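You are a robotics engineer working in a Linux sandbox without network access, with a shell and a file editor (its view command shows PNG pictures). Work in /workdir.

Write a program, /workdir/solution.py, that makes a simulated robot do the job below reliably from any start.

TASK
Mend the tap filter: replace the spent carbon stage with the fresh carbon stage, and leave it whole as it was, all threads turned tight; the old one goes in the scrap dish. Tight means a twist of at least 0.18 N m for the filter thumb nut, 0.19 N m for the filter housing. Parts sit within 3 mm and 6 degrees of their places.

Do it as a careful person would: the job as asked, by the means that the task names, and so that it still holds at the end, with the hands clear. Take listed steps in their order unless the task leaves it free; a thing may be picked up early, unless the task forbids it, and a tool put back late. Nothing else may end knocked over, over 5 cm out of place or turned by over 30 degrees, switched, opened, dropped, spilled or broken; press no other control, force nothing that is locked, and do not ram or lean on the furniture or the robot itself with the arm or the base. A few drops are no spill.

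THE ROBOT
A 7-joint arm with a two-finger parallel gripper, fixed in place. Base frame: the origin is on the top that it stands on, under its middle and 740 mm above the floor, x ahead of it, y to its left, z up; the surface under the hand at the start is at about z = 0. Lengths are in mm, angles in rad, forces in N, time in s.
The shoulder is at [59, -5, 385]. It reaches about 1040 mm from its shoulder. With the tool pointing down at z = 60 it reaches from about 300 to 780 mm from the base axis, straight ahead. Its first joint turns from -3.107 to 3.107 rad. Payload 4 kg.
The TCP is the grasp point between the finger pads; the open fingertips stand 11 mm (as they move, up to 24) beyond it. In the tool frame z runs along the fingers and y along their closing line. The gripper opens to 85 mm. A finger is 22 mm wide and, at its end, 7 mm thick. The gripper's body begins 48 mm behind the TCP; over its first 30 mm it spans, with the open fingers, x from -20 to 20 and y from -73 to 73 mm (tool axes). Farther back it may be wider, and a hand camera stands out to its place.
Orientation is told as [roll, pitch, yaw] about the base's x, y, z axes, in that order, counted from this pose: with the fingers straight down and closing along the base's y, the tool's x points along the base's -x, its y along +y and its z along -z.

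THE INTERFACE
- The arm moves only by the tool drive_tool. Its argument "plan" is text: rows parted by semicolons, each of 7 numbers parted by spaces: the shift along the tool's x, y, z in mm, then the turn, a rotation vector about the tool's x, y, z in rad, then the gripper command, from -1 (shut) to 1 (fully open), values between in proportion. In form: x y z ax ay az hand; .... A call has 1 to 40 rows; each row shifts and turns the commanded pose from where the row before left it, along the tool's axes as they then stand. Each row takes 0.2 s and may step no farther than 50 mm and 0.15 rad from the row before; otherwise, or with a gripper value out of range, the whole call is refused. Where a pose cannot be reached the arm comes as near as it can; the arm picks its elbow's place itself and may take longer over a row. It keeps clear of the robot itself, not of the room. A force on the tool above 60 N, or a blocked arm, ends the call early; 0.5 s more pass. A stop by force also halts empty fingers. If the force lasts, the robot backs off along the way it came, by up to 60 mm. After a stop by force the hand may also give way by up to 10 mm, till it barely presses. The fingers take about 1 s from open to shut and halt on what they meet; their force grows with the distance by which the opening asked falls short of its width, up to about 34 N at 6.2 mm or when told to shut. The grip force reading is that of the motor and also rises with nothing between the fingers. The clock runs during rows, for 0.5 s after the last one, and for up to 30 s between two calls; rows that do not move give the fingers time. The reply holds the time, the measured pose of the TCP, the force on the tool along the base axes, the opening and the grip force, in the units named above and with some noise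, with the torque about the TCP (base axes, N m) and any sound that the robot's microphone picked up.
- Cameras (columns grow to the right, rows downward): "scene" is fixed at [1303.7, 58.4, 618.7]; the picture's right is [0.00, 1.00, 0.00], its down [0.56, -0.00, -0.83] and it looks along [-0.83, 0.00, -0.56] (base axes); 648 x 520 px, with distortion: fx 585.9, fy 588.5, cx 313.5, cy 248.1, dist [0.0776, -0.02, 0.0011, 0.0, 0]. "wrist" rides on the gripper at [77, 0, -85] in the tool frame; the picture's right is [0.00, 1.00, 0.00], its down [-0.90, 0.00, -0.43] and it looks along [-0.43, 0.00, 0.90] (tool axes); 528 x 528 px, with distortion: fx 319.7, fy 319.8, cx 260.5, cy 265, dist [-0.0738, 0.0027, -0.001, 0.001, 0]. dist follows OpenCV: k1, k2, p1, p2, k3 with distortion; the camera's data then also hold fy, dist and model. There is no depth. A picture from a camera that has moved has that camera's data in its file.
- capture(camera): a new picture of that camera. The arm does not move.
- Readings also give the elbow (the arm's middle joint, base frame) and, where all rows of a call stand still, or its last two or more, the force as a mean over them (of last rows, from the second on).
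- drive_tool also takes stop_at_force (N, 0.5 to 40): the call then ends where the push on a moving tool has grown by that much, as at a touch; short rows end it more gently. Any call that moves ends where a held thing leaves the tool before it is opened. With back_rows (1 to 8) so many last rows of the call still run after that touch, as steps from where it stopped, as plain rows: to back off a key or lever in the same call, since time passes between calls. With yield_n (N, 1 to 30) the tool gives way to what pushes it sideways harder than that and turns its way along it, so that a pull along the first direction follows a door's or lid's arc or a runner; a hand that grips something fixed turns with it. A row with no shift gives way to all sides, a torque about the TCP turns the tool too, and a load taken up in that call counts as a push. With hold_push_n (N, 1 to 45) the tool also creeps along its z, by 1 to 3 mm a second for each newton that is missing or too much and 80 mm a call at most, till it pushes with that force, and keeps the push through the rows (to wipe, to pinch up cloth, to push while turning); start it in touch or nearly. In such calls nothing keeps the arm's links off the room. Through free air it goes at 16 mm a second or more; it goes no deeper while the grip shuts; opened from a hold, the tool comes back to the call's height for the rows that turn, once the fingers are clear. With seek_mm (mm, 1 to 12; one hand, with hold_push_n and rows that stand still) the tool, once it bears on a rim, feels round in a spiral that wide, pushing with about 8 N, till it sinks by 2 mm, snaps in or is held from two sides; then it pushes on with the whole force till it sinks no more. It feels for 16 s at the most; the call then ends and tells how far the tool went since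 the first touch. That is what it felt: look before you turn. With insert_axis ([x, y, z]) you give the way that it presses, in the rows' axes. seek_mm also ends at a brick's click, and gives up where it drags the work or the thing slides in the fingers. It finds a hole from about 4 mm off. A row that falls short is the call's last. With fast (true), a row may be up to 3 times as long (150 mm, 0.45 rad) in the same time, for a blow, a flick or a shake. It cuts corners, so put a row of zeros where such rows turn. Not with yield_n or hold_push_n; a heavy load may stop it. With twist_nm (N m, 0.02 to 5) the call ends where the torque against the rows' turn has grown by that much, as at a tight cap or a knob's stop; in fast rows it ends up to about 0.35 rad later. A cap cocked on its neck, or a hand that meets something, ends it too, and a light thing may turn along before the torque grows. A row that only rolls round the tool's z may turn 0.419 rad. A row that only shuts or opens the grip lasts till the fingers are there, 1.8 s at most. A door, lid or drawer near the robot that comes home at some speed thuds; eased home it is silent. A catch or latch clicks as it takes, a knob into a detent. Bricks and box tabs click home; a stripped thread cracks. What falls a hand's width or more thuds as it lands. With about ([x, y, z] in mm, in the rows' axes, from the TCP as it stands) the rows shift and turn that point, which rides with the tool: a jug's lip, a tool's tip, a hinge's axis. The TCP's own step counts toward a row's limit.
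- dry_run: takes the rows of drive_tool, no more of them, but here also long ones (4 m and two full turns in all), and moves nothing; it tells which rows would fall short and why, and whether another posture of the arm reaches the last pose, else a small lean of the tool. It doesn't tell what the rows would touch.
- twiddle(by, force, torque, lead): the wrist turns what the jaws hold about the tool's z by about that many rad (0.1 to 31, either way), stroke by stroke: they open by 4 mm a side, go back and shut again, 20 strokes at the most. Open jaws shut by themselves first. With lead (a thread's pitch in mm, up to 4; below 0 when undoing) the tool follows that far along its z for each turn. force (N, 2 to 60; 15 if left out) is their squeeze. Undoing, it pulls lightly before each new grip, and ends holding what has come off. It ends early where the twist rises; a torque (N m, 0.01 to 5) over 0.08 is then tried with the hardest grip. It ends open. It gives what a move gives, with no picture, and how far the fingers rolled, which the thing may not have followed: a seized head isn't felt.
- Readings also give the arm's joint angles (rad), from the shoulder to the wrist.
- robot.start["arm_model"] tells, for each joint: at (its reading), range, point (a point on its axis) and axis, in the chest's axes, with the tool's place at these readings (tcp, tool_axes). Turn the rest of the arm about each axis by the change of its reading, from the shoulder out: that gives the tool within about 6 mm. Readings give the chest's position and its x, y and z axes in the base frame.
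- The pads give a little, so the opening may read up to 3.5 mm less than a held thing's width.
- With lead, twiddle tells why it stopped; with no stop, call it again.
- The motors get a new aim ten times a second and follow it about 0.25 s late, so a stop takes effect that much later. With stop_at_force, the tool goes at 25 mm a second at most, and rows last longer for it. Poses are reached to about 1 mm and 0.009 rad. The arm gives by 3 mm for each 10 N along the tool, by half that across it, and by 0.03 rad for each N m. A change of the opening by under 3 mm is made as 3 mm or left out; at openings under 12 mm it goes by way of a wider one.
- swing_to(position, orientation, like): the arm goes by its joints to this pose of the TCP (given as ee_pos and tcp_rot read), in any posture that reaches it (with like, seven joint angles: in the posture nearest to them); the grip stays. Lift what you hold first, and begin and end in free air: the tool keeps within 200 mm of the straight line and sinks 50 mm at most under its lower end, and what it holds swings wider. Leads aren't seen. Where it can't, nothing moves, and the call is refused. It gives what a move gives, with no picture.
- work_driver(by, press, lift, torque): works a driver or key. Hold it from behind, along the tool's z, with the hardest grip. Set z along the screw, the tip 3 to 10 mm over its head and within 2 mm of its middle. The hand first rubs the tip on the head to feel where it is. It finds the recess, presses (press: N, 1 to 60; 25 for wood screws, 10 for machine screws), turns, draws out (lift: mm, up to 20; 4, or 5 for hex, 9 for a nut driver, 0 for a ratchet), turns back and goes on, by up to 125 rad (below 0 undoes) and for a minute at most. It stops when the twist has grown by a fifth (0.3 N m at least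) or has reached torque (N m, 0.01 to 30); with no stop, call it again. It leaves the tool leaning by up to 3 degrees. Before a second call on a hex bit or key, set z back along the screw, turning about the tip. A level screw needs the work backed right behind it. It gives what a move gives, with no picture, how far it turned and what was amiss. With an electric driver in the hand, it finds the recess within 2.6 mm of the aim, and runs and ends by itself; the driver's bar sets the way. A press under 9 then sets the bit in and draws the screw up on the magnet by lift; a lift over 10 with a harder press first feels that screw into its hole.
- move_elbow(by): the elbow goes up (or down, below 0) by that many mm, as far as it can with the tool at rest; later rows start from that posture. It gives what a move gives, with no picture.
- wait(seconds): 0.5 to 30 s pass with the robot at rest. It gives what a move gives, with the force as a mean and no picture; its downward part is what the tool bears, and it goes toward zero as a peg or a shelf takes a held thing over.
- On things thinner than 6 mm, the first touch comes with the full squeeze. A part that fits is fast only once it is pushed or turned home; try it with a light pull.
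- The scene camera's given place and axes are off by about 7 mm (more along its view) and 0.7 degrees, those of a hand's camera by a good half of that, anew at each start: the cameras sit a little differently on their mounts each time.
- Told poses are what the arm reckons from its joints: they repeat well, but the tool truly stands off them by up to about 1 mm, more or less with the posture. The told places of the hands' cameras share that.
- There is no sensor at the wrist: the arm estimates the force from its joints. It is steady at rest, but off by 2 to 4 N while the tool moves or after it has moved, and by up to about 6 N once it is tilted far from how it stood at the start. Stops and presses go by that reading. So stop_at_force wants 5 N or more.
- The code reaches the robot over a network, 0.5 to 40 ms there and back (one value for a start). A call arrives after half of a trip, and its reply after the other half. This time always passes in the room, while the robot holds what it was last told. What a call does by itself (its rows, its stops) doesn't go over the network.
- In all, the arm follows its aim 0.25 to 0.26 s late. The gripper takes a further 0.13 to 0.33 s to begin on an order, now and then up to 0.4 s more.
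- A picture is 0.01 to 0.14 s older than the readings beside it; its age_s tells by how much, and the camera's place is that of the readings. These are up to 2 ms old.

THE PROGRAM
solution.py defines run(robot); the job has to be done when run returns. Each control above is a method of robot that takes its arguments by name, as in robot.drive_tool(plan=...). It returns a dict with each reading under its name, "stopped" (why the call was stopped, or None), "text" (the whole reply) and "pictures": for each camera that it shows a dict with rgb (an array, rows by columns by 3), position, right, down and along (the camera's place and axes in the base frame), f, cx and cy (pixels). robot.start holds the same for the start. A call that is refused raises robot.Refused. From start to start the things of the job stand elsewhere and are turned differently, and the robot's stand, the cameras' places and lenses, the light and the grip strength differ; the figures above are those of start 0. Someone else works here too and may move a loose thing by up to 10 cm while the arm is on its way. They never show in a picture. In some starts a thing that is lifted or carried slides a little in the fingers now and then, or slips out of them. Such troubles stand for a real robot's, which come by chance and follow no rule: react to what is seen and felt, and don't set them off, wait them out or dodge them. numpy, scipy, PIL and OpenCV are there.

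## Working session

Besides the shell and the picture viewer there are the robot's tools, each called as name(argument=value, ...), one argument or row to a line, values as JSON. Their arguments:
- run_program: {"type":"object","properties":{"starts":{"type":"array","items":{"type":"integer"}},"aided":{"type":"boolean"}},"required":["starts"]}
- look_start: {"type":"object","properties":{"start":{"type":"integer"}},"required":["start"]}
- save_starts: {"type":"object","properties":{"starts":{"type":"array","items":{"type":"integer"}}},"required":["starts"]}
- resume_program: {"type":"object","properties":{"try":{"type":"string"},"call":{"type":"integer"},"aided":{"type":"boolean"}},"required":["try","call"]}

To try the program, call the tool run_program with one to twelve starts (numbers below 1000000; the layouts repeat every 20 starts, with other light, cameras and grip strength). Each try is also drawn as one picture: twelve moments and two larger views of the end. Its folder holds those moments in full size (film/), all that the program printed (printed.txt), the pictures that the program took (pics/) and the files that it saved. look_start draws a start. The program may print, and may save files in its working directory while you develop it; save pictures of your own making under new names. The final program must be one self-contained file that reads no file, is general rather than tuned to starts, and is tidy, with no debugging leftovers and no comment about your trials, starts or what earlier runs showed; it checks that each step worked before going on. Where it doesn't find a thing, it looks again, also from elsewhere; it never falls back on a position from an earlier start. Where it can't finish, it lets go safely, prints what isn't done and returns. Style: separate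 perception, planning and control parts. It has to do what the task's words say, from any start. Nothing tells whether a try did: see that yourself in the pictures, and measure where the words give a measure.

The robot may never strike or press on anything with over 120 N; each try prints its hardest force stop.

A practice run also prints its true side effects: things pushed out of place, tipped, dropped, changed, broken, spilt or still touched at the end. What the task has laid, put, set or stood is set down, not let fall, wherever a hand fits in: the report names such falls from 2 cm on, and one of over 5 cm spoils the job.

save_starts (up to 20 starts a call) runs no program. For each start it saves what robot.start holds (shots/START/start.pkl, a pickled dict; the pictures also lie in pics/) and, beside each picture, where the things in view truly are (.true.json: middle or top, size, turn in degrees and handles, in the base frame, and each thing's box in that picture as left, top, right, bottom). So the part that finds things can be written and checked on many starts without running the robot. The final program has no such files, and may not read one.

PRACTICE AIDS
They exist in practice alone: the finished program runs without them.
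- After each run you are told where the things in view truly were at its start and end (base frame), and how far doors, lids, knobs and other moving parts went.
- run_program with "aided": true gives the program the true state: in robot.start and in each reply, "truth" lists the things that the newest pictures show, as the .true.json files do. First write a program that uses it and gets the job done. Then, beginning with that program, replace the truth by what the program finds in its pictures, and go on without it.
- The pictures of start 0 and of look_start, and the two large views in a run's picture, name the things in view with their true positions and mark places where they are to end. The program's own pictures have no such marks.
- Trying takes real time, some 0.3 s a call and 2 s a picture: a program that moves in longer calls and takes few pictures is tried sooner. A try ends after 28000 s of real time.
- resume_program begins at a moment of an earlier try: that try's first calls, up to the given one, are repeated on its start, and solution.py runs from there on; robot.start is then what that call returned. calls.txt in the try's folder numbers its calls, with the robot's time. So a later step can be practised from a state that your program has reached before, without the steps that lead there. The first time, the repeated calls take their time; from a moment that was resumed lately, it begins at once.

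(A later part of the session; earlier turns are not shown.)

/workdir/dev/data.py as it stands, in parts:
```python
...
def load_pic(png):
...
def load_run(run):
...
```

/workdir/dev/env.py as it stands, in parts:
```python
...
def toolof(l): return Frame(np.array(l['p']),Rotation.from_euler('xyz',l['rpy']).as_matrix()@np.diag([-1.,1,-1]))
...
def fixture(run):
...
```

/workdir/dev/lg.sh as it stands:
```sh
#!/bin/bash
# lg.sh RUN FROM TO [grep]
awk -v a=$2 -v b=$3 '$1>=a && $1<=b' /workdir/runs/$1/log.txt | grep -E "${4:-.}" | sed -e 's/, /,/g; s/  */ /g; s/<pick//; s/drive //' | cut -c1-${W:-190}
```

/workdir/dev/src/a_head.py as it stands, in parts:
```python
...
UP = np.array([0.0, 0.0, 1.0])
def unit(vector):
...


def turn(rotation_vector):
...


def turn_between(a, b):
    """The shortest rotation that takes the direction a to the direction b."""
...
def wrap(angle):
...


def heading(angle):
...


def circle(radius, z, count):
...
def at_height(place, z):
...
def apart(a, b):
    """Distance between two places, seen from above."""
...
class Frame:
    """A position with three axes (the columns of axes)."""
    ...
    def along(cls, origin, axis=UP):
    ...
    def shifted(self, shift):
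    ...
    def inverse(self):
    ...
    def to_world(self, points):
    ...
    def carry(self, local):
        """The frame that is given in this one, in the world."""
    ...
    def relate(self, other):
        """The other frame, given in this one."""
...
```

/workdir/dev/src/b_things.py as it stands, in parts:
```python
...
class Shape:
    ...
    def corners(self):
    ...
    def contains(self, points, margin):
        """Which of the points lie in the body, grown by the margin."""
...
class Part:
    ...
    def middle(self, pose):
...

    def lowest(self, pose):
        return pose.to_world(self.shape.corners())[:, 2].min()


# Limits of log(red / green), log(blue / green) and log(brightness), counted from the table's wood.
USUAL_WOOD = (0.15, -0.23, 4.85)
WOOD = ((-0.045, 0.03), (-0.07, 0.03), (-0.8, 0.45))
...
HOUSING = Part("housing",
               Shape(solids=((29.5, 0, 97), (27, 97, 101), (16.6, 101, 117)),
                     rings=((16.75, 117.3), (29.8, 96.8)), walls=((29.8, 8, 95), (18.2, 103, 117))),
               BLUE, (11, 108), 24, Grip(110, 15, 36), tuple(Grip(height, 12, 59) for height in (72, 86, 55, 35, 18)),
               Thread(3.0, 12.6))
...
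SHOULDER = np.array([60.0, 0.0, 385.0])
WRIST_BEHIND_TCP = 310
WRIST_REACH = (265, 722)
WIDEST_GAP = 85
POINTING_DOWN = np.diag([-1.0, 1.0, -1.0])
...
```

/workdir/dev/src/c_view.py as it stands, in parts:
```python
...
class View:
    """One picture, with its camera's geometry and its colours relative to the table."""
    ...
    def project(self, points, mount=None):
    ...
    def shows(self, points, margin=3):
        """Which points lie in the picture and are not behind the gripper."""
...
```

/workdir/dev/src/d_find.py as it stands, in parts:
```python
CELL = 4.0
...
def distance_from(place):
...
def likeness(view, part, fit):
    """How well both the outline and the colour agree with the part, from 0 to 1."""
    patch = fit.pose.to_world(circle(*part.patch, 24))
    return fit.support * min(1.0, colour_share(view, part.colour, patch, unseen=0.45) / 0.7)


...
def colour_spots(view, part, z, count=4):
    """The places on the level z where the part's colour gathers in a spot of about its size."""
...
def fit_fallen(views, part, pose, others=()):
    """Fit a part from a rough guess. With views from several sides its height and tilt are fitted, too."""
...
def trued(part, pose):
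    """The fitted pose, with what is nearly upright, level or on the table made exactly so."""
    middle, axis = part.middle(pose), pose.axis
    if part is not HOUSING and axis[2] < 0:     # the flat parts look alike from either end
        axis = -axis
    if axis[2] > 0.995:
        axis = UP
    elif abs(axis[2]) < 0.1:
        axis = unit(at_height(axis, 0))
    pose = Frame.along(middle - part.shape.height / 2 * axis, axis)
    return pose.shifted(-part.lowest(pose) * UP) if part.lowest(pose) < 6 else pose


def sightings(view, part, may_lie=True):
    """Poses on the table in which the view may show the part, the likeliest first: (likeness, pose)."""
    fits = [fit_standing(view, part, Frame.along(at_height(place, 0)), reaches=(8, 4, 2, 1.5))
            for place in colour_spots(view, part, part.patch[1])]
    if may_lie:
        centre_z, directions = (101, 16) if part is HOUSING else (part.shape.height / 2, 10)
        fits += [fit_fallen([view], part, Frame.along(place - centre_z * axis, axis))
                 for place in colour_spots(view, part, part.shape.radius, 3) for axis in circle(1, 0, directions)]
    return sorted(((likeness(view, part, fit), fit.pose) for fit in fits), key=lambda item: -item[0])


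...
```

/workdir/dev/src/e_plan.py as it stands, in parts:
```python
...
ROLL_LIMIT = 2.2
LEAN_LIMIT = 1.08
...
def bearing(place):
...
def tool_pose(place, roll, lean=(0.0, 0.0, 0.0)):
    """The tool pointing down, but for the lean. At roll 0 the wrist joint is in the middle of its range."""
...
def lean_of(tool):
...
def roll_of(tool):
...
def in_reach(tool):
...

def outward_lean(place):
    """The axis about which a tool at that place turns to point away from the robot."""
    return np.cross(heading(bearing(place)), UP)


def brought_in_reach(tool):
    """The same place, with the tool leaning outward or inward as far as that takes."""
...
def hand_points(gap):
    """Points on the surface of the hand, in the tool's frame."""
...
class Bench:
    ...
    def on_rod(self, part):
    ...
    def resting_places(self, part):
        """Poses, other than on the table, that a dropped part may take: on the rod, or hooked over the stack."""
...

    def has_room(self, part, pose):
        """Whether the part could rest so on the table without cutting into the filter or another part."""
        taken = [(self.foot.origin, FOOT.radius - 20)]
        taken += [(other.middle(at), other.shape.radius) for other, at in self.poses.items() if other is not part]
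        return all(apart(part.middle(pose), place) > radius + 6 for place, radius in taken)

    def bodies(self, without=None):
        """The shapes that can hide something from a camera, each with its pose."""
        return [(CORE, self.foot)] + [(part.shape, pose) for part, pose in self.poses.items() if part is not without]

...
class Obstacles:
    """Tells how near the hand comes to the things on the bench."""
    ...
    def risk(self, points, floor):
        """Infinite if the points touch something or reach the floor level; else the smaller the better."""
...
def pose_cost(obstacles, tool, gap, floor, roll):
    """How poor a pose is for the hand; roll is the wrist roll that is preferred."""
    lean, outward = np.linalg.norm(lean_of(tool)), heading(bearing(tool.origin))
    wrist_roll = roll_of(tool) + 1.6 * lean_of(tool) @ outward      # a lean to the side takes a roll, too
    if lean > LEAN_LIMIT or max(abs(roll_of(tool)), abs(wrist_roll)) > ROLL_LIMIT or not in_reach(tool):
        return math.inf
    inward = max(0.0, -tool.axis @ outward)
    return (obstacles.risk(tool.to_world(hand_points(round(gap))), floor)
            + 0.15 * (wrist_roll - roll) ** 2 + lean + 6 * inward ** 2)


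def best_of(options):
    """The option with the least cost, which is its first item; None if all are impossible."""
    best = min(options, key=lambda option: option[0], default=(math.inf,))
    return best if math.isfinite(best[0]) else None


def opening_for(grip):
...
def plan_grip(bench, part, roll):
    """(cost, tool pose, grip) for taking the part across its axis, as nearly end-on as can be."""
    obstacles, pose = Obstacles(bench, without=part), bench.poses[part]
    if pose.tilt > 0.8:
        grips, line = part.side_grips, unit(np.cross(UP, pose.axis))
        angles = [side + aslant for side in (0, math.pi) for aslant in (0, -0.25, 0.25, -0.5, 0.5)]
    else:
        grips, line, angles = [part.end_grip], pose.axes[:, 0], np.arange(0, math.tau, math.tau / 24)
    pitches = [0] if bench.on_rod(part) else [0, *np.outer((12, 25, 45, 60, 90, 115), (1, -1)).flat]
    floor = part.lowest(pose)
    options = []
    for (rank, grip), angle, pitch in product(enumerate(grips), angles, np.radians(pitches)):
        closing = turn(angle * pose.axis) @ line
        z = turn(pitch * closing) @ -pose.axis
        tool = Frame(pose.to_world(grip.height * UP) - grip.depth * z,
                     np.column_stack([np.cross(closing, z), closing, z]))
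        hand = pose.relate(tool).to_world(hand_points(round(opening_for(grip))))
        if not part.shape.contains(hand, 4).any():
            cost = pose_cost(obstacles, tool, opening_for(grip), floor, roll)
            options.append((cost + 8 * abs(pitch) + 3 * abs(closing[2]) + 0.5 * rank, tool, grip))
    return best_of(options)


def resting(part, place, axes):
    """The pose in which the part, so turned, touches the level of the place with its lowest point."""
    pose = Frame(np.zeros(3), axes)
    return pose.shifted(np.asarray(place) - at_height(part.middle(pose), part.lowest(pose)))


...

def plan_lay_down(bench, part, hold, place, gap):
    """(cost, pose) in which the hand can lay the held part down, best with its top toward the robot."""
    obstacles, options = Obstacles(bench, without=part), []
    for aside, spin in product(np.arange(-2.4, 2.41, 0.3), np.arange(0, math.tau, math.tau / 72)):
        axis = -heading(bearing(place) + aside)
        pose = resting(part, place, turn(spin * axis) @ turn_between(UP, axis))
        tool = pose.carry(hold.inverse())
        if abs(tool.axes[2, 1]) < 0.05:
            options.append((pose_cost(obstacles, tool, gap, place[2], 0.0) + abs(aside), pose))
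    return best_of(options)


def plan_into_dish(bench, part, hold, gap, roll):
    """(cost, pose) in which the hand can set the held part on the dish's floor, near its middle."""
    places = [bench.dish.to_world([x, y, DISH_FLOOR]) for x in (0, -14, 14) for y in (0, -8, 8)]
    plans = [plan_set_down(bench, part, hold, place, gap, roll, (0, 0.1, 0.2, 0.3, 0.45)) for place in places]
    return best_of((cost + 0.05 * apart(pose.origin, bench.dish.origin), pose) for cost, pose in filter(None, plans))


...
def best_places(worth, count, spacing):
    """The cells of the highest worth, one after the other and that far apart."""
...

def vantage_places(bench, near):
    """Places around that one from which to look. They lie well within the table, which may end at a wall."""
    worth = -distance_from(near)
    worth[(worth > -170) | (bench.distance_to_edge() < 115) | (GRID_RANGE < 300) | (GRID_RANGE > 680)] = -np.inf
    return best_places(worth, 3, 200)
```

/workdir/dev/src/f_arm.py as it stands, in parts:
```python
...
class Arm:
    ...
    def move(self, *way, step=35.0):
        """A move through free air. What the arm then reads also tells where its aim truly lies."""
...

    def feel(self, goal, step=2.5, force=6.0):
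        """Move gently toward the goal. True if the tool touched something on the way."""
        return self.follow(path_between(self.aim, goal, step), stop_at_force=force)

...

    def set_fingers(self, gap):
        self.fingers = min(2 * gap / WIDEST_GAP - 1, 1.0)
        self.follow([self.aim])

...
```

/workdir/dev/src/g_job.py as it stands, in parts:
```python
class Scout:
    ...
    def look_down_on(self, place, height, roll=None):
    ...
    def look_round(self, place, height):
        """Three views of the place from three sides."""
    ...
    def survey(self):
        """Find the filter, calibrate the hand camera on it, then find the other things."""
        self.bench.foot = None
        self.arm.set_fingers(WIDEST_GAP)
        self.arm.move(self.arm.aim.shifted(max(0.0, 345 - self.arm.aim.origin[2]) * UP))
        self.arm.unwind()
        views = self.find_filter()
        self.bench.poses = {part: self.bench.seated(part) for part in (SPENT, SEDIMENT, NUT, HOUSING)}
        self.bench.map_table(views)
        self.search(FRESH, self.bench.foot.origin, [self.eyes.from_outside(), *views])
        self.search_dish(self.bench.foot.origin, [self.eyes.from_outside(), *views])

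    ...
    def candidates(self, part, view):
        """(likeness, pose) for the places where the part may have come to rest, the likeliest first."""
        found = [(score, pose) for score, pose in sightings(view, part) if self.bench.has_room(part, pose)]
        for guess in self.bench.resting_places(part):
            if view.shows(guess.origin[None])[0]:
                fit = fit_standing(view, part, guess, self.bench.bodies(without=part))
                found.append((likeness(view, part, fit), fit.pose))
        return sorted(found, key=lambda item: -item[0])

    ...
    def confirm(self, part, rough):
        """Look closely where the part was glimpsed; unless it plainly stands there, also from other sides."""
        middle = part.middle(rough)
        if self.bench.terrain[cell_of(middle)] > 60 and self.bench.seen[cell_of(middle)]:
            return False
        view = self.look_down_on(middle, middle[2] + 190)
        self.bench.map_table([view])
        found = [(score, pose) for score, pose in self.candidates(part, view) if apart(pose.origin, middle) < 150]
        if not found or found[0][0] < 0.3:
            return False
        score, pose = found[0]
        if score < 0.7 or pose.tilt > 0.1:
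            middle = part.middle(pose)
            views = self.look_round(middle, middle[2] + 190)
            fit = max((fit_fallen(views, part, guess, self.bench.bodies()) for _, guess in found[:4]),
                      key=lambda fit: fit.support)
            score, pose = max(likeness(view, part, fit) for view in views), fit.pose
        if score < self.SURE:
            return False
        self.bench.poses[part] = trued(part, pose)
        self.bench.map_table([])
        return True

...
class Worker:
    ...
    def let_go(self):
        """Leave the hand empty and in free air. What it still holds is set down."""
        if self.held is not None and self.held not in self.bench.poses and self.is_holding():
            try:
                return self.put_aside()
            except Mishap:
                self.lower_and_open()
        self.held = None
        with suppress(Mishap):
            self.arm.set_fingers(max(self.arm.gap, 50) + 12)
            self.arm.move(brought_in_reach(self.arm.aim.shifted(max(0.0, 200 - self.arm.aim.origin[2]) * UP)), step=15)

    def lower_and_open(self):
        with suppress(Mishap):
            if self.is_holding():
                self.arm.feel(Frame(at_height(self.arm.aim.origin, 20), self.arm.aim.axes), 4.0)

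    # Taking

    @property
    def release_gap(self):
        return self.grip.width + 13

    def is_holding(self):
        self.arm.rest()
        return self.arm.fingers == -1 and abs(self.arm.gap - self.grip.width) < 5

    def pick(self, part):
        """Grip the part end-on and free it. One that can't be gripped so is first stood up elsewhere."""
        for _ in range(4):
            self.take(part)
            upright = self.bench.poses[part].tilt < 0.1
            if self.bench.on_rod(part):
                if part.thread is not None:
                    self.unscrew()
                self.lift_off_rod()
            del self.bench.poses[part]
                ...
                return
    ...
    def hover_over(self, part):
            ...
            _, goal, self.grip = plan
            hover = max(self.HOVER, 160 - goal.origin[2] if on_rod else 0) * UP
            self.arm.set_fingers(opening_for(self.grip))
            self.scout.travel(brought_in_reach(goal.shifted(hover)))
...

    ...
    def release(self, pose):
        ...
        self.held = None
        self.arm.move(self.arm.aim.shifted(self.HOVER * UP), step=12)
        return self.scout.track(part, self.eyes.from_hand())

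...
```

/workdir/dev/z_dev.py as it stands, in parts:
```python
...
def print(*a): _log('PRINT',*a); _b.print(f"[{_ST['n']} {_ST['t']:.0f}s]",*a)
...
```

```bash
cd /workdir
W=230 dev/lg.sh 024_start109 194 201 'plan_grip|  track|PRINT|move'; echo; W=230 dev/lg.sh 024_start111 105 126 'plan_grip|  track|  take|PRINT|move<travel<carry|fit_held' ; W=230 dev/lg.sh 024_start111 188 195 'plan_grip|  track|PRINT|move'|tail -4;  echo; W=230 dev/lg.sh 024_start115 275 281 'plan_grip|  track|PRINT|move'| tail -4;  W=230 dev/lg.sh 024_start115 365 371 'plan_grip|  track|PRINT|move'| tail -4; echo;  W=230 dev/lg.sh 024_start103 280 296 'plan_grip|  track|PRINT|feel|shut|confirm'
```

```text
 194 270.5 move_ move<_move<travel p [489.6,79.2,218.7] r [0.002,-0.004,-2.958] F [-0.3,0.1,0.2] tq -0.08 g 62.4 j [0.3,-3.0] {'by': 400} out of reach,approached as far as the arm can: row 1
 195 273.5 move<_move<travel p [488.3,78.1,218.8] r [-0.003,0.004,2.216] F [-0.7,0.5,1.5] tq 0.0 g 62.4 j [2.1,-3.1] out of reach,approached as far as the arm can: row 10 (row 10: joint 6,7 at its end (1 is at the shoulder); short
 197 274.6 plan_grip housing cost 7.5 lean [0.69,0.37,0.0] roll -1.2 h 72
 199 278.0 move_ move<_move<travel p [488.2,77.7,218.7] r [-0.003,0.002,2.215] F [-0.8,0.5,1.5] tq -0.01 g 78.4 j [2.1,-3.1] {'by': 400} out of reach,approached as far as the arm can: row 1
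 200 280.7 move<_move<travel p [508.7,67.1,172.7] r [-0.002,-0.789,2.653] F [0.8,2.7,1.2] tq 0.44 g 78.4 j [1.0,-3.1] 
 200 280.7 PRINT Housing: the arm fell short of its aim.

 111 153.2 plan_grip housing cost 8.3 lean [-0.77,0.15,0.0] roll 1.4 h 72
 116 165.5 track housing True (0.73,0.73) [626.2,-115.9,29.4] ax [0.19,0.982,-0.0] T [637.0,-59.0,30.0] tilt 90 yaw 170.0
 122 172.7 take [-50.3,0.4,63.5] ax [0.708,-0.004,-0.706]
 124 176.7 PRINT Housing: stopped in row 10: the held thing left the tool; the commanded pose is now the measured one.
 190 284.5 move<_move<travel p [311.3,-290.1,219.6] r [-0.009,0.002,1.017] F [-0.1,0.8,-1.2] tq 0.06 g 58.7 j [2.1,-3.1] out of reach,approached as far as the arm can: row 12 (row 12: joint 6,7 at its end (1 is at the shoulder); s
 193 287.1 move_ move<_move<travel p [311.0,-290.1,219.6] r [-0.007,0.002,1.017] F [0.0,0.8,-1.3] tq 0.06 g 58.7 j [2.1,-3.1] {'by': 400} out of reach,approached as far as the arm can: row 1
 194 288.0 move<_move<travel p [329.7,-235.9,219.5] r [-0.003,0.0,1.168] F [0.1,1.4,-2.1] tq 0.01 g 58.7 j [2.0,-3.0] 
 194 288.0 PRINT Housing: the arm fell short of its aim.

 277 377.5 plan_grip housing cost 7.2 lean [-0.5,0.61,0.0] roll 1.9 h 72
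 279 380.5 move_ move<_move<travel p [243.4,-485.6,219.5] r [0.0,-0.002,1.07] F [-0.3,1.2,-1.0] tq -0.06 g 78.8 j [2.0,-3.1] {'by': 400} out of reach,approached as far as the arm can: row 1
 280 388.2 move<_move<travel p [245.7,-463.8,172.8] r [0.002,-0.786,-1.695] F [-0.9,-0.3,0.7] tq -0.04 g 78.8 j [1.9,0.5] 
 280 388.2 PRINT Housing: the arm fell short of its aim.
 366 503.0 move<_move<travel p [132.3,-567.9,277.7] r [-0.002,0.004,1.016] F [0.6,1.6,-2.2] tq -0.03 g 62.4 j [2.0,-3.1] out of reach,approached as far as the arm can: row 7 (row 7: joint 6,7 at its end (1 is at the shoulder); sho
 369 505.6 move_ move<_move<travel p [132.2,-567.4,278.5] r [-0.005,0.001,1.016] F [1.0,2.0,-1.3] tq -0.13 g 62.4 j [1.9,-3.1] {'by': 400} out of reach,approached as far as the arm can: row 1
 370 506.8 move<_move<travel p [136.8,-542.6,325.6] r [-0.002,0.002,1.058] F [1.6,4.6,-1.7] tq -0.05 g 62.4 j [1.8,-3.0] 
 370 506.8 PRINT Housing: the arm fell short of its aim.

 285 401.9 confirm housing True (0.57,0.57) mid [446.0,-133.2,58.5] tilt 0 T [775.0,77.0,30.0] tilt 90 yaw -137.0
 285 401.9 plan_grip housing cost 1.0 lean [0.0,0.0,0.0] roll -1.5 h 110
 289 406.3 track_foot 0.87 [448.7,-131.5,0.0] T [448.0,-132.0,36.0] 164.0
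 289 406.3 track housing True (0.52,0.52) [448.6,-131.5,-9.1] ax [0.0,0.0,1.0] T [775.0,77.0,30.0] tilt 90 yaw -137.0
 291 409.6 feel<take p [448.5,-131.4,116.2] r [0.0,0.004,1.309] F [0.6,0.6,-0.2] tq 0.04 g 54.7 j [0.1,-1.3] {'stop_at_force': 9.0}
 294 412.6 set_fingers<shut_fingers<take p [448.2,-131.0,119.4] r [0.0,0.0,1.307] F [-0.9,1.0,3.5] tq 0.01 g 30.7 j [0.1,-1.3] 
 295 413.7 wait rest<is_holding<shut_fingers p [448.2,-131.0,119.4] r [0.0,-0.002,1.306] F [-1.2,1.2,5.2] tq -0.01 g 30.7 j [0.1,-1.3] 
 295 413.7 PRINT Housing: the fingers missed it.
```

```bash
cd /workdir && for a in "024_start103 175 290" "024_start107 268 584" "024_start116 352 600"; do dev/lg.sh $a 'confirm|candidates' | W=100 cut -c1-105 | awk '/confirm/ || $5>0.5' | head -9; echo; done; cat > dev/t30.py <<'E'
from dev.env import *
ims=[]
for run,a,b,n in [('runs/024_start108',104,200,3),('runs/024_start113',397,500,2),('runs/024_start103',175,290,1),('runs/024_start107',268,584,2)]:
    L=load_run(run); m=np.array(json.load(open(run+'/mount.json'))); k=0
    c=None
    for l in L[::-1]:
        if a<=l['n']<=b and c is None: c=np.array(l['truth']['filter housing']['centre'])
    C=sorted([l for l in L if a<=l['n']<=b and l['cam']=='wrist'],key=lambda l:apart(l['p'],c))
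    for l in C[::2]:
        t=toolof(l); v=View(load_pic(l['png']),t.carry(fixture(run)),m,t,l['gap'])
        if v.shows(c+circle(45,0,8)).all() and k<n:
            k+=1; q=v.project(c).astype(int); h=110
            ims.append(cv2.resize(cv2.copyMakeBorder(v.smooth[...,::-1].astype(np.uint8),h,h,h,h,0)[q[1]:q[1]+2*h,q[0]:q[0]+2*h],(330,330)))
ims+=[ims[0]*0]*(8-len(ims)); cv2.imwrite('/tmp/a.png',np.vstack([np.hstack(ims[:4]),np.hstack(ims[4:])]))
E
python3 -m dev.t30
```

```text
 180 246.7 candidates housing 0.51 [516.9,-216.7,29.5] ax [-0.774,0.633,0.0]; 0.51 [319.3,-271.3,29.5] ax
 183 251.9 PIC 38 from_hand<look_down_on<confirm
 183 251.9 candidates housing 0.51 [279.1,-308.5,29.5] ax [-0.441,0.897,-0.0]; 0.44 [191.4,-120.5,29.5] a
 192 266.8 confirm housing False (0.0,0.32) T [775.0,77.0,30.0] tilt 90 yaw -137.0
 196 272.4 PIC 42 from_hand<look_down_on<confirm
 196 272.4 confirm housing False (0.07,0.12) T [775.0,77.0,30.0] tilt 90 yaw -137.0
 196 272.4 confirm housing False (0.07,0.12) T [775.0,77.0,30.0] tilt 90 yaw -137.0
 199 276.9 PIC 43 from_hand<look_down_on<confirm
 208 291.2 confirm housing False (0.0,0.32) T [775.0,77.0,30.0] tilt 90 yaw -137.0

 276 367.0 PIC 57 from_hand<look_down_on<confirm
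 276 367.0 candidates housing 0.54 [394.7,-313.5,29.5] ax [0.37,0.929,0.0]; 0.53 [411.6,-325.5,29.5] ax [
 286 383.9 confirm housing False (0.0,0.35) T [450.0,-163.0,30.0] tilt 90 yaw 164.0
 289 387.8 PIC 61 from_hand<look_down_on<confirm
 289 387.8 candidates housing 0.69 [466.5,-103.4,29.5] ax [-0.273,-0.962,-0.0]; 0.47 [373.1,-131.1,29.5] 
 298 401.0 confirm housing True (0.78,0.78) mid [449.7,-163.5,29.5] tilt 90 T [450.0,-163.0,30.0] tilt 90
 328 448.5 candidates housing 0.52 [636.2,-144.7,28.0] ax [0.0,0.0,1.0]; 0.51 [636.7,-144.6,26.0] ax [0.0
 331 454.0 PIC 71 from_hand<look_down_on<confirm
 340 470.0 confirm housing False (0.0,0.31) T [668.0,-186.0,195.0] tilt 60 yaw 105.0

 360 473.8 PIC 75 from_hand<look_down_on<confirm
 369 488.9 confirm housing False (0.0,0.38) T [977.0,64.0,30.0] tilt 90 yaw -144.0
 372 491.7 PIC 79 from_hand<look_down_on<confirm
 381 505.2 confirm housing False (0.53,0.53) T [977.0,64.0,30.0] tilt 90 yaw -144.0
 385 510.3 PIC 83 from_hand<look_down_on<confirm
 394 524.4 confirm housing False (0.47,0.47) T [977.0,64.0,30.0] tilt 90 yaw -144.0
 397 527.1 PIC 87 from_hand<look_down_on<confirm
 406 541.4 confirm housing False (0.0,0.31) T [977.0,64.0,30.0] tilt 90 yaw -144.0
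 409 544.5 PIC 91 from_hand<look_down_on<confirm
```

View /tmp/a.png

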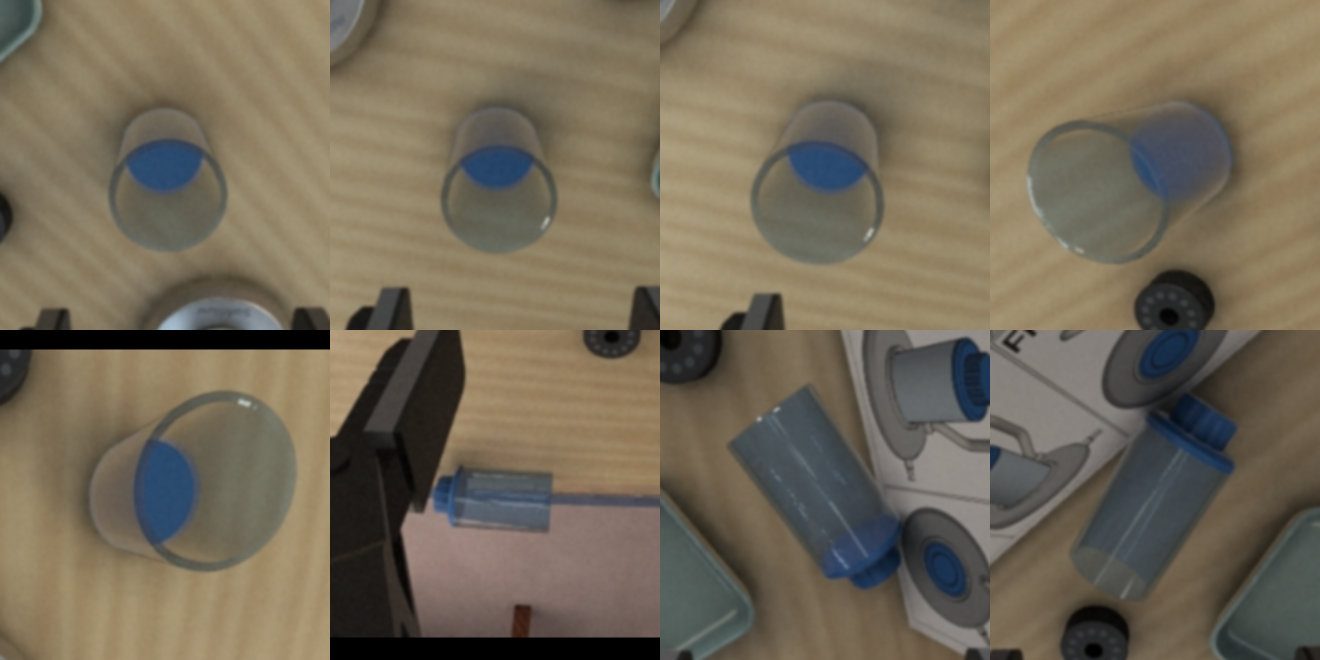

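```bash
cd /workdir && W=215 dev/lg.sh 024_start107 298 328 'plan_grip|  track|  take|PRINT|feel|fit_held|lower|release' | grep -v -E "PIC|wait"; grep -E "left the tool" runs/02[34]_*/log.txt | grep -v PRINT | sed -e 's/, /,/g; s/  */ /g' | cut -c1-150
```

```text
 298 401.0 plan_grip housing cost 12.9 lean [0.5,-0.14,0.0] roll -1.5 h 35
 303 412.7 track housing True (0.81,0.81) [465.9,-107.6,29.5] ax [-0.276,-0.961,0.0] T [450.0,-163.0,30.0] tilt 90 yaw 164.0
 305 416.2 feel<take p [454.8,-147.4,39.7] r [-0.003,-0.524,1.295] F [1.1,0.5,0.3] tq 0.26 g 78.8 j [0.2,-0.3] {'stop_at_force': 9.0}
 309 420.2 take [-30.4,-0.6,29.2] ax [0.866,0.012,-0.499]
 313 426.8 fit_held housing slid=False 0.82 [-30.4,-0.6,29.2] ax [0.866,0.012,-0.499] was [-30.4,-0.6,29.2] T [496.0,-252.0,99.0] tilt 0 yaw 159.0 TH [-31.3,-0.6,29.7]
 315 429.2 feel<lower_onto<put_aside p [491.5,-243.4,52.8] r [0.028,1.044,2.105] F [-1.9,1.9,-0.4] tq 0.37 g 58.9 j [-0.2,-0.1] {'stop_at_force': 7.0}
 316 431.4 feel<lower_onto<put_aside p [491.2,-243.4,41.7] r [0.028,1.046,2.105] F [-2.3,1.6,3.2] tq 0.52 g 58.9 j [-0.2,-0.2] {'stop_at_force': 6.0} stopped in row 8: the force on the tool changed by as much as was
 316 431.4 lower_onto True goal [496.0,-252.0,0.0] at [496.1,-252.1,0.8]
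 317 432.5 set_fingers<release<put_aside p [491.2,-243.4,41.6] r [0.028,1.046,2.105] F [-2.2,1.5,2.6] tq 0.51 g 72.2 j [-0.2,-0.2] 
 318 434.0 move<_move<release p [490.6,-243.6,91.8] r [0.028,1.044,2.106] F [-0.7,1.5,1.5] tq -0.08 g 72.2 j [-0.2,-0.1] 
 320 435.0 track housing True (0.9,0.9) [496.0,-252.3,0.0] ax [0.0,0.0,1.0] T [496.0,-252.0,59.0] tilt 0 yaw 159.0
 320 435.0 plan_grip housing cost 0.1 lean [0.0,0.0,0.0] roll 1.3 h 110
 325 445.9 track housing False (0.04,0.04) [496.0,-252.3,0.0] ax [0.0,0.0,1.0] T [480.0,-268.0,150.0] tilt 60 yaw -77.0
runs/023_start111/log.txt: 314 410.8 drive move<_move<travel p [583.4,-59.9,167.3] r [0.002,0.0,-1.571] F [-0.7,1.0,-1.5] tq -0.21 g 1.3 j [-0.2,1.5] 
runs/024_start111/log.txt: 124 176.7 drive move<_move<travel p [610.0,-51.3,124.1] r [0.299,-0.028,-2.142] F [0.5,0.5,0.2] tq 0.01 g 0.0 j [-0.1,0.4] 
runs/024_start113/log.txt: 316 438.8 drive move<_move<travel p [527.3,66.9,219.6] r [0.009,0.005,-1.004] F [0.0,-0.3,-0.4] tq 0.0 g 51.9 j [-0.4,1.7] 
```

```bash
cd /workdir && python3 - <<'E'
from dev.ed import *
sub('b_things.py','rings=((16.75, 117.3), (29.8, 96.8)), walls=','rings=((16.75, 117.3), (29.8, 96.8), (27, 0)), walls=')
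sub('b_things.py','WRIST_BEHIND_TCP = 310\n','UPPER_ARM, FOREARM, WRIST_BEHIND_TCP = 421, 314, 310\n')
sub('d_find.py','''    patch = fit.pose.to_world(circle(*part.patch, 24))
''','''    if part is HOUSING and fit.pose.tilt > 2.8:     # on its head, it hides its colour
        return 0.85 * fit.support
    patch = fit.pose.to_world(circle(*part.patch, 24))
''')
sub('d_find.py','''    if axis[2] > 0.995:
        axis = UP
''','''    if abs(axis[2]) > 0.995:
        axis = np.sign(axis[2]) * UP
''')
cut('d_find.py','        centre_z, directions = (101','    return sorted(((likeness','''        for place in colour_spots(view, part, part.shape.radius, 3):
            if part is HOUSING:
                guesses = [Frame.along(place - 101 * axis, axis) for axis in circle(1, 0, 16)]
                guesses.append(Frame.along(at_height(place, part.shape.height), -UP))
            else:
                guesses = [Frame.along(place - part.shape.height / 2 * axis, axis) for axis in circle(1, 0, 10)]
            fits += [fit_fallen([view], part, guess) for guess in guesses]
''')
# planning
sub('e_plan.py','''def outward_lean(place):''','''def forearm_direction(tool):
    """Where the forearm points when the elbow stands straight up."""
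    to_wrist = tool.origin - WRIST_BEHIND_TCP * tool.axis - SHOULDER
    span = np.linalg.norm(to_wrist)
    dip = math.acos((span ** 2 + FOREARM ** 2 - UPPER_ARM ** 2) / (2 * span * FOREARM))
    return turn(dip * unit(np.cross(UP, to_wrist))) @ unit(to_wrist)


def outward_lean(place):''')
cut('e_plan.py','    lean, outward = np.linalg.norm(lean_of(tool))','def best_of(','''    lean, wrist_roll = np.linalg.norm(lean_of(tool)), roll_of(tool)
    if lean > LEAN_LIMIT or abs(wrist_roll) > ROLL_LIMIT or not in_reach(tool):
        return math.inf
    if lean > 0.3:
        # A lean to the side rolls the wrist, too, and one past the line of the forearm would flip it.
        ahead, aside, _ = forearm_direction(tool) @ tool_pose(tool.origin, 0.0, lean_of(tool)).axes
        wrist_roll += math.atan2(aside, ahead)
        if ahead < 0.12 or abs(wrist_roll) > ROLL_LIMIT:
            return math.inf
    inward = max(0.0, -tool.axis @ heading(bearing(tool.origin)))
    return (obstacles.risk(tool.to_world(hand_points(round(gap))), floor)
            + 0.15 * (wrist_roll - roll) ** 2 + lean + 6 * inward ** 2)


''')
cut('e_plan.py','    if pose.tilt > 0.8:\n        grips, line','def resting(','''    grips = part.side_grips if pose.tilt > 0.8 else [part.end_grip]
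    level_line = unit(np.cross(UP, pose.axis) + 1e-6 * pose.axes[:, 0])
    closings = [turn(angle * pose.axis) @ level_line for angle in np.arange(0, math.tau, math.tau / 24)]
    pitches = [0] if bench.on_rod(part) else [0, *np.outer((12, 25, 45, 60, 90, 115, 135), (1, -1)).flat]
    floor, options = part.lowest(pose), []
    for (rank, grip), closing, pitch in product(enumerate(grips), closings, np.radians(pitches)):
        z = turn(pitch * closing) @ -pose.axis
        tool = Frame(pose.to_world(grip.height * UP) - grip.depth * z,
                     np.column_stack([np.cross(closing, z), closing, z]))
        cost = pose_cost(obstacles, tool, opening_for(grip), floor, roll) if abs(closing[2]) < 0.52 else math.inf
        hand = pose.relate(tool).to_world(hand_points(round(opening_for(grip))))
        if math.isfinite(cost) and not part.shape.contains(hand, 4).any():
            options.append((cost + 8 * abs(pitch) + 3 * abs(closing[2]) + 0.5 * rank, tool, grip))
    return best_of(options)


''')
cut('e_plan.py','def plan_lay_down(','def plan_into_dish(','''def plan_lay_down(bench, part, hold, place, gap):
    """(cost, pose) in which the hand can lay the held part down; crosswise, it is the easiest to stand up."""
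    obstacles, options = Obstacles(bench, without=part), []
    for angle, spin in product(np.arange(0, math.tau, math.tau / 24), np.arange(0, math.tau, math.tau / 72)):
        axis = heading(bearing(place) + angle)
        pose = resting(part, place, turn(spin * axis) @ turn_between(UP, axis))
        tool = pose.carry(hold.inverse())
        if abs(tool.axes[2, 1]) < 0.05:
            options.append((pose_cost(obstacles, tool, gap, place[2], 0.0) + 4 * abs(math.cos(angle)), pose))
    return best_of(options)


''')
cut('e_plan.py','    def has_room(','    def bodies(','''    def has_room(self, part, pose):
        """Whether the part could rest so without cutting into the filter or another part."""
        if any(np.linalg.norm(pose.origin - other.origin) < 9 for other in self.resting_places(part)):
            return True
        taken = [(self.foot.origin, 38)]
        taken += [(other.middle(at), other.shape.radius) for other, at in self.poses.items() if other is not part]
        return all(apart(part.middle(pose), place) > radius + 6 for place, radius in taken)

''')
sub('e_plan.py','def vantage_places(','''def standpoint(bench, place):
    """The spot nearest to the place that is well within the table's known edges, at which a wall may stand."""
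    beyond = ndimage.binary_opening(bench.seen & ~ndimage.binary_fill_holes(bench.table), iterations=4)
    worth = np.where(CELL * ndimage.distance_transform_edt(~beyond) > 105, -distance_from(place), -np.inf)
    spot = next(best_places(worth, 1, 0), place)
    return spot if CELL < apart(spot, place) < 150 else place


def vantage_places(''')
# control
sub('f_arm.py','''    def set_fingers(self, gap):''','''    @property
    def is_contorted(self):
        """Whether the wrist has flipped or the elbow has fallen to the side."""
        joints = self.reading["joint angles"]
        return abs(wrap(joints[4])) > 2.2 or abs(joints[2]) > 1.4

    def straighten(self, place):
        """Swing the empty hand to the place, into the arm's usual posture."""
        angles = Rotation.from_matrix(tool_pose(place, 0.0).axes @ POINTING_DOWN).as_euler("xyz")
        self.reading = self.robot.swing_to(position=place.tolist(), orientation=angles.tolist(),
                                           like=[bearing(place), 0.4, 0.0, 1.4, 0.0, 1.3, 0.0])
        self.aim = self.tool

    def set_fingers(self, gap):''')
sub('g_job.py','''            self.arm.move(brought_in_reach(self.arm.aim.shifted(max(0.0, 200 - self.arm.aim.origin[2]) * UP)), step=15)
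''','''            self.arm.rise_to(330 if self.arm.is_contorted else 200)
        if self.arm.is_contorted and self.bench.foot is not None:
            with suppress(self.arm.robot.Refused):
                self.arm.straighten(SHOULDER + 440 * heading(bearing(self.bench.foot.origin)))
''')
sub('f_arm.py','''    def feel(self,''','''    def rise_to(self, height, step=15.0):
        self.move(brought_in_reach(self.aim.shifted(max(0.0, height - self.aim.origin[2]) * UP)), step=step)

    def feel(self,''')
sub('g_job.py','        self.arm.move(self.arm.aim.shifted(max(0.0, 345 - self.arm.aim.origin[2]) * UP))\n','        self.arm.rise_to(345, step=35)\n')
sub('g_job.py','''        self.arm.move(self.arm.aim.shifted(self.HOVER * UP), step=12)
''','''        self.arm.rise_to(max(self.arm.aim.origin[2] + self.HOVER, part.highest(pose) + 45), step=12)
''')
sub('b_things.py','''    def lowest(self, pose):
        return pose.to_world(self.shape.corners())[:, 2].min()
''','''    def lowest(self, pose):
        return pose.to_world(self.shape.corners())[:, 2].min()

    def highest(self, pose):
        return pose.to_world(self.shape.corners())[:, 2].max()
''')
sub('g_job.py','''            hover = max(self.HOVER, 160 - goal.origin[2] if on_rod else 0) * UP
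''','''            hover = max(self.HOVER, (160 if on_rod else part.highest(expected) + 45) - goal.origin[2]) * UP
''')
sub('g_job.py','''        view = self.look_down_on(middle, middle[2] + 190)''','''        view = self.look_down_on(standpoint(self.bench, middle), middle[2] + 190)''')
sub('g_job.py','views = self.look_round(middle, middle[2] + 190)','views = self.look_round(standpoint(self.bench, middle), middle[2] + 190)')
sub('g_job.py','''        if score < self.SURE:
            return False''','''        if score < self.SURE or not self.bench.has_room(part, pose):
            return False''')
sub('g_job.py','''        found = [(score, pose) for score, pose in sightings(view, part) if self.bench.has_room(part, pose)]
''','''        found = sightings(view, part)
''')
sub('g_job.py','''        return sorted(found, key=lambda item: -item[0])''','''        return sorted((item for item in found if self.bench.has_room(part, item[1])), key=lambda item: -item[0])''')
E
sed -n '/def hover_over(/,/def take/p' dev/src/g_job.py; awk 'length>120{print FILENAME": "FNR}' dev/src/*.py
cat > dev/t31.py <<'E'
from dev.env import *
for run,a,b in [('runs/024_start108',104,200),('runs/024_start113',397,500),('runs/024_start103',175,290)]:
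    L=load_run(run); m=np.array(json.load(open(run+'/mount.json'))); C=[l for l in L if a<=l['n']<=b]; c=np.array(C[-1]['truth']['filter housing']['centre']); out=[]
    for l in C:
        t=toolof(l); v=View(load_pic(l['png']),t.carry(fixture(run)),m,t,l['gap']) if l['cam']=='wrist' else View(load_pic(l['png']))
        if v.shows(c+circle(45,0,8)).all() and len(out)<7:
            s=[x for x in sightings(v,HOUSING) if apart(HOUSING.middle(x[1]),c)<90]
            out.append((l['cam'][0],)+((round(s[0][0],2),round(apart(HOUSING.middle(s[0][1]),c)),round(math.degrees(s[0][1].tilt))) if s else ()))
    print(run,out)
E
python3 -m dev.t31; python3 -m dev.t24 runs/022_start1* | grep -A2 "^housing"
```

```text
    def hover_over(self, part):
        """Bring the open fingers over the part as it is seen now. Returns the pose in which to shut them."""
        for _ in range(5):
            expected = self.bench.poses[part]
            on_rod = self.bench.on_rod(part)
            threaded = part.thread is not None and expected.tilt < 0.1
            plan = plan_grip(self.bench, part, threaded * (-self.SWEEP if on_rod else self.SWEEP))
            if plan is None:
                self.scout.search(part, expected.origin)
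                continue
            _, goal, self.grip = plan
            hover = max(self.HOVER, (160 if on_rod else part.highest(expected) + 45) - goal.origin[2]) * UP
            self.arm.set_fingers(opening_for(self.grip))
            self.scout.travel(brought_in_reach(goal.shifted(hover)))
            if not self.scout.track(part, self.eyes.from_hand()):
                self.scout.search(part, self.bench.poses[part].origin)
            elif apart(self.bench.poses[part].origin, expected.origin) < 10:
                goal = self.bench.poses[part].carry(expected.relate(goal))
                self.arm.move(goal.shifted(self.HOVER * UP))
                return goal
        raise Mishap("the fingers find no way to it")

    def take(self, part):
runs/024_start108 [('w', 0.5, 0, 0), ('w', 0.61, 1, 180), ('w', 0.63, 1, 180), ('w', 0.77, 1, 180), ('w', 0.41, 2, 180), ('w', 0.69, 1, 180), ('w', 0.58, 1, 180)]
runs/024_start113 [('w', 0.5, 3, 180), ('w', 0.58, 2, 180), ('w',), ('w',), ('w', 0.6, 3, 180), ('w',), ('w', 0.71, 1, 180)]
runs/024_start103 [('w',), ('w', 0.87, 7, 90), ('s',), ('w', 0.8, 4, 90)]
housing 13 err mean [-0.08  0.05  0.03] sd [0.58 0.42 0.43] support [0.78 0.8  0.86]
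thumb nut 12 err mean [ 0.    0.05 -0.28] sd [0.62 0.29 0.9 ] support [0.59 0.68 0.7 ]
     022_start18 244 0.77 moved [-1.18  0.1  -8.39] err [-1.48  0.1   0.51] 0.05
--
housing 12 [-0.1   0.13  0.09] [0.6  0.3  0.39] | [-0.1   0.13  0.09] [0.6  0.3  0.39]
thumb nut 11 [-0.15  0.06  0.39] [0.52 0.29 0.9 ] | [ 0.14  0.05 -0.36] [0.45 0.3  0.91]
fresh carbon stage 6 [-0.43  0.05  0.18] [0.39 0.68 0.39] | [-0.43  0.05  0.18] [0.39 0.68 0.39]
```

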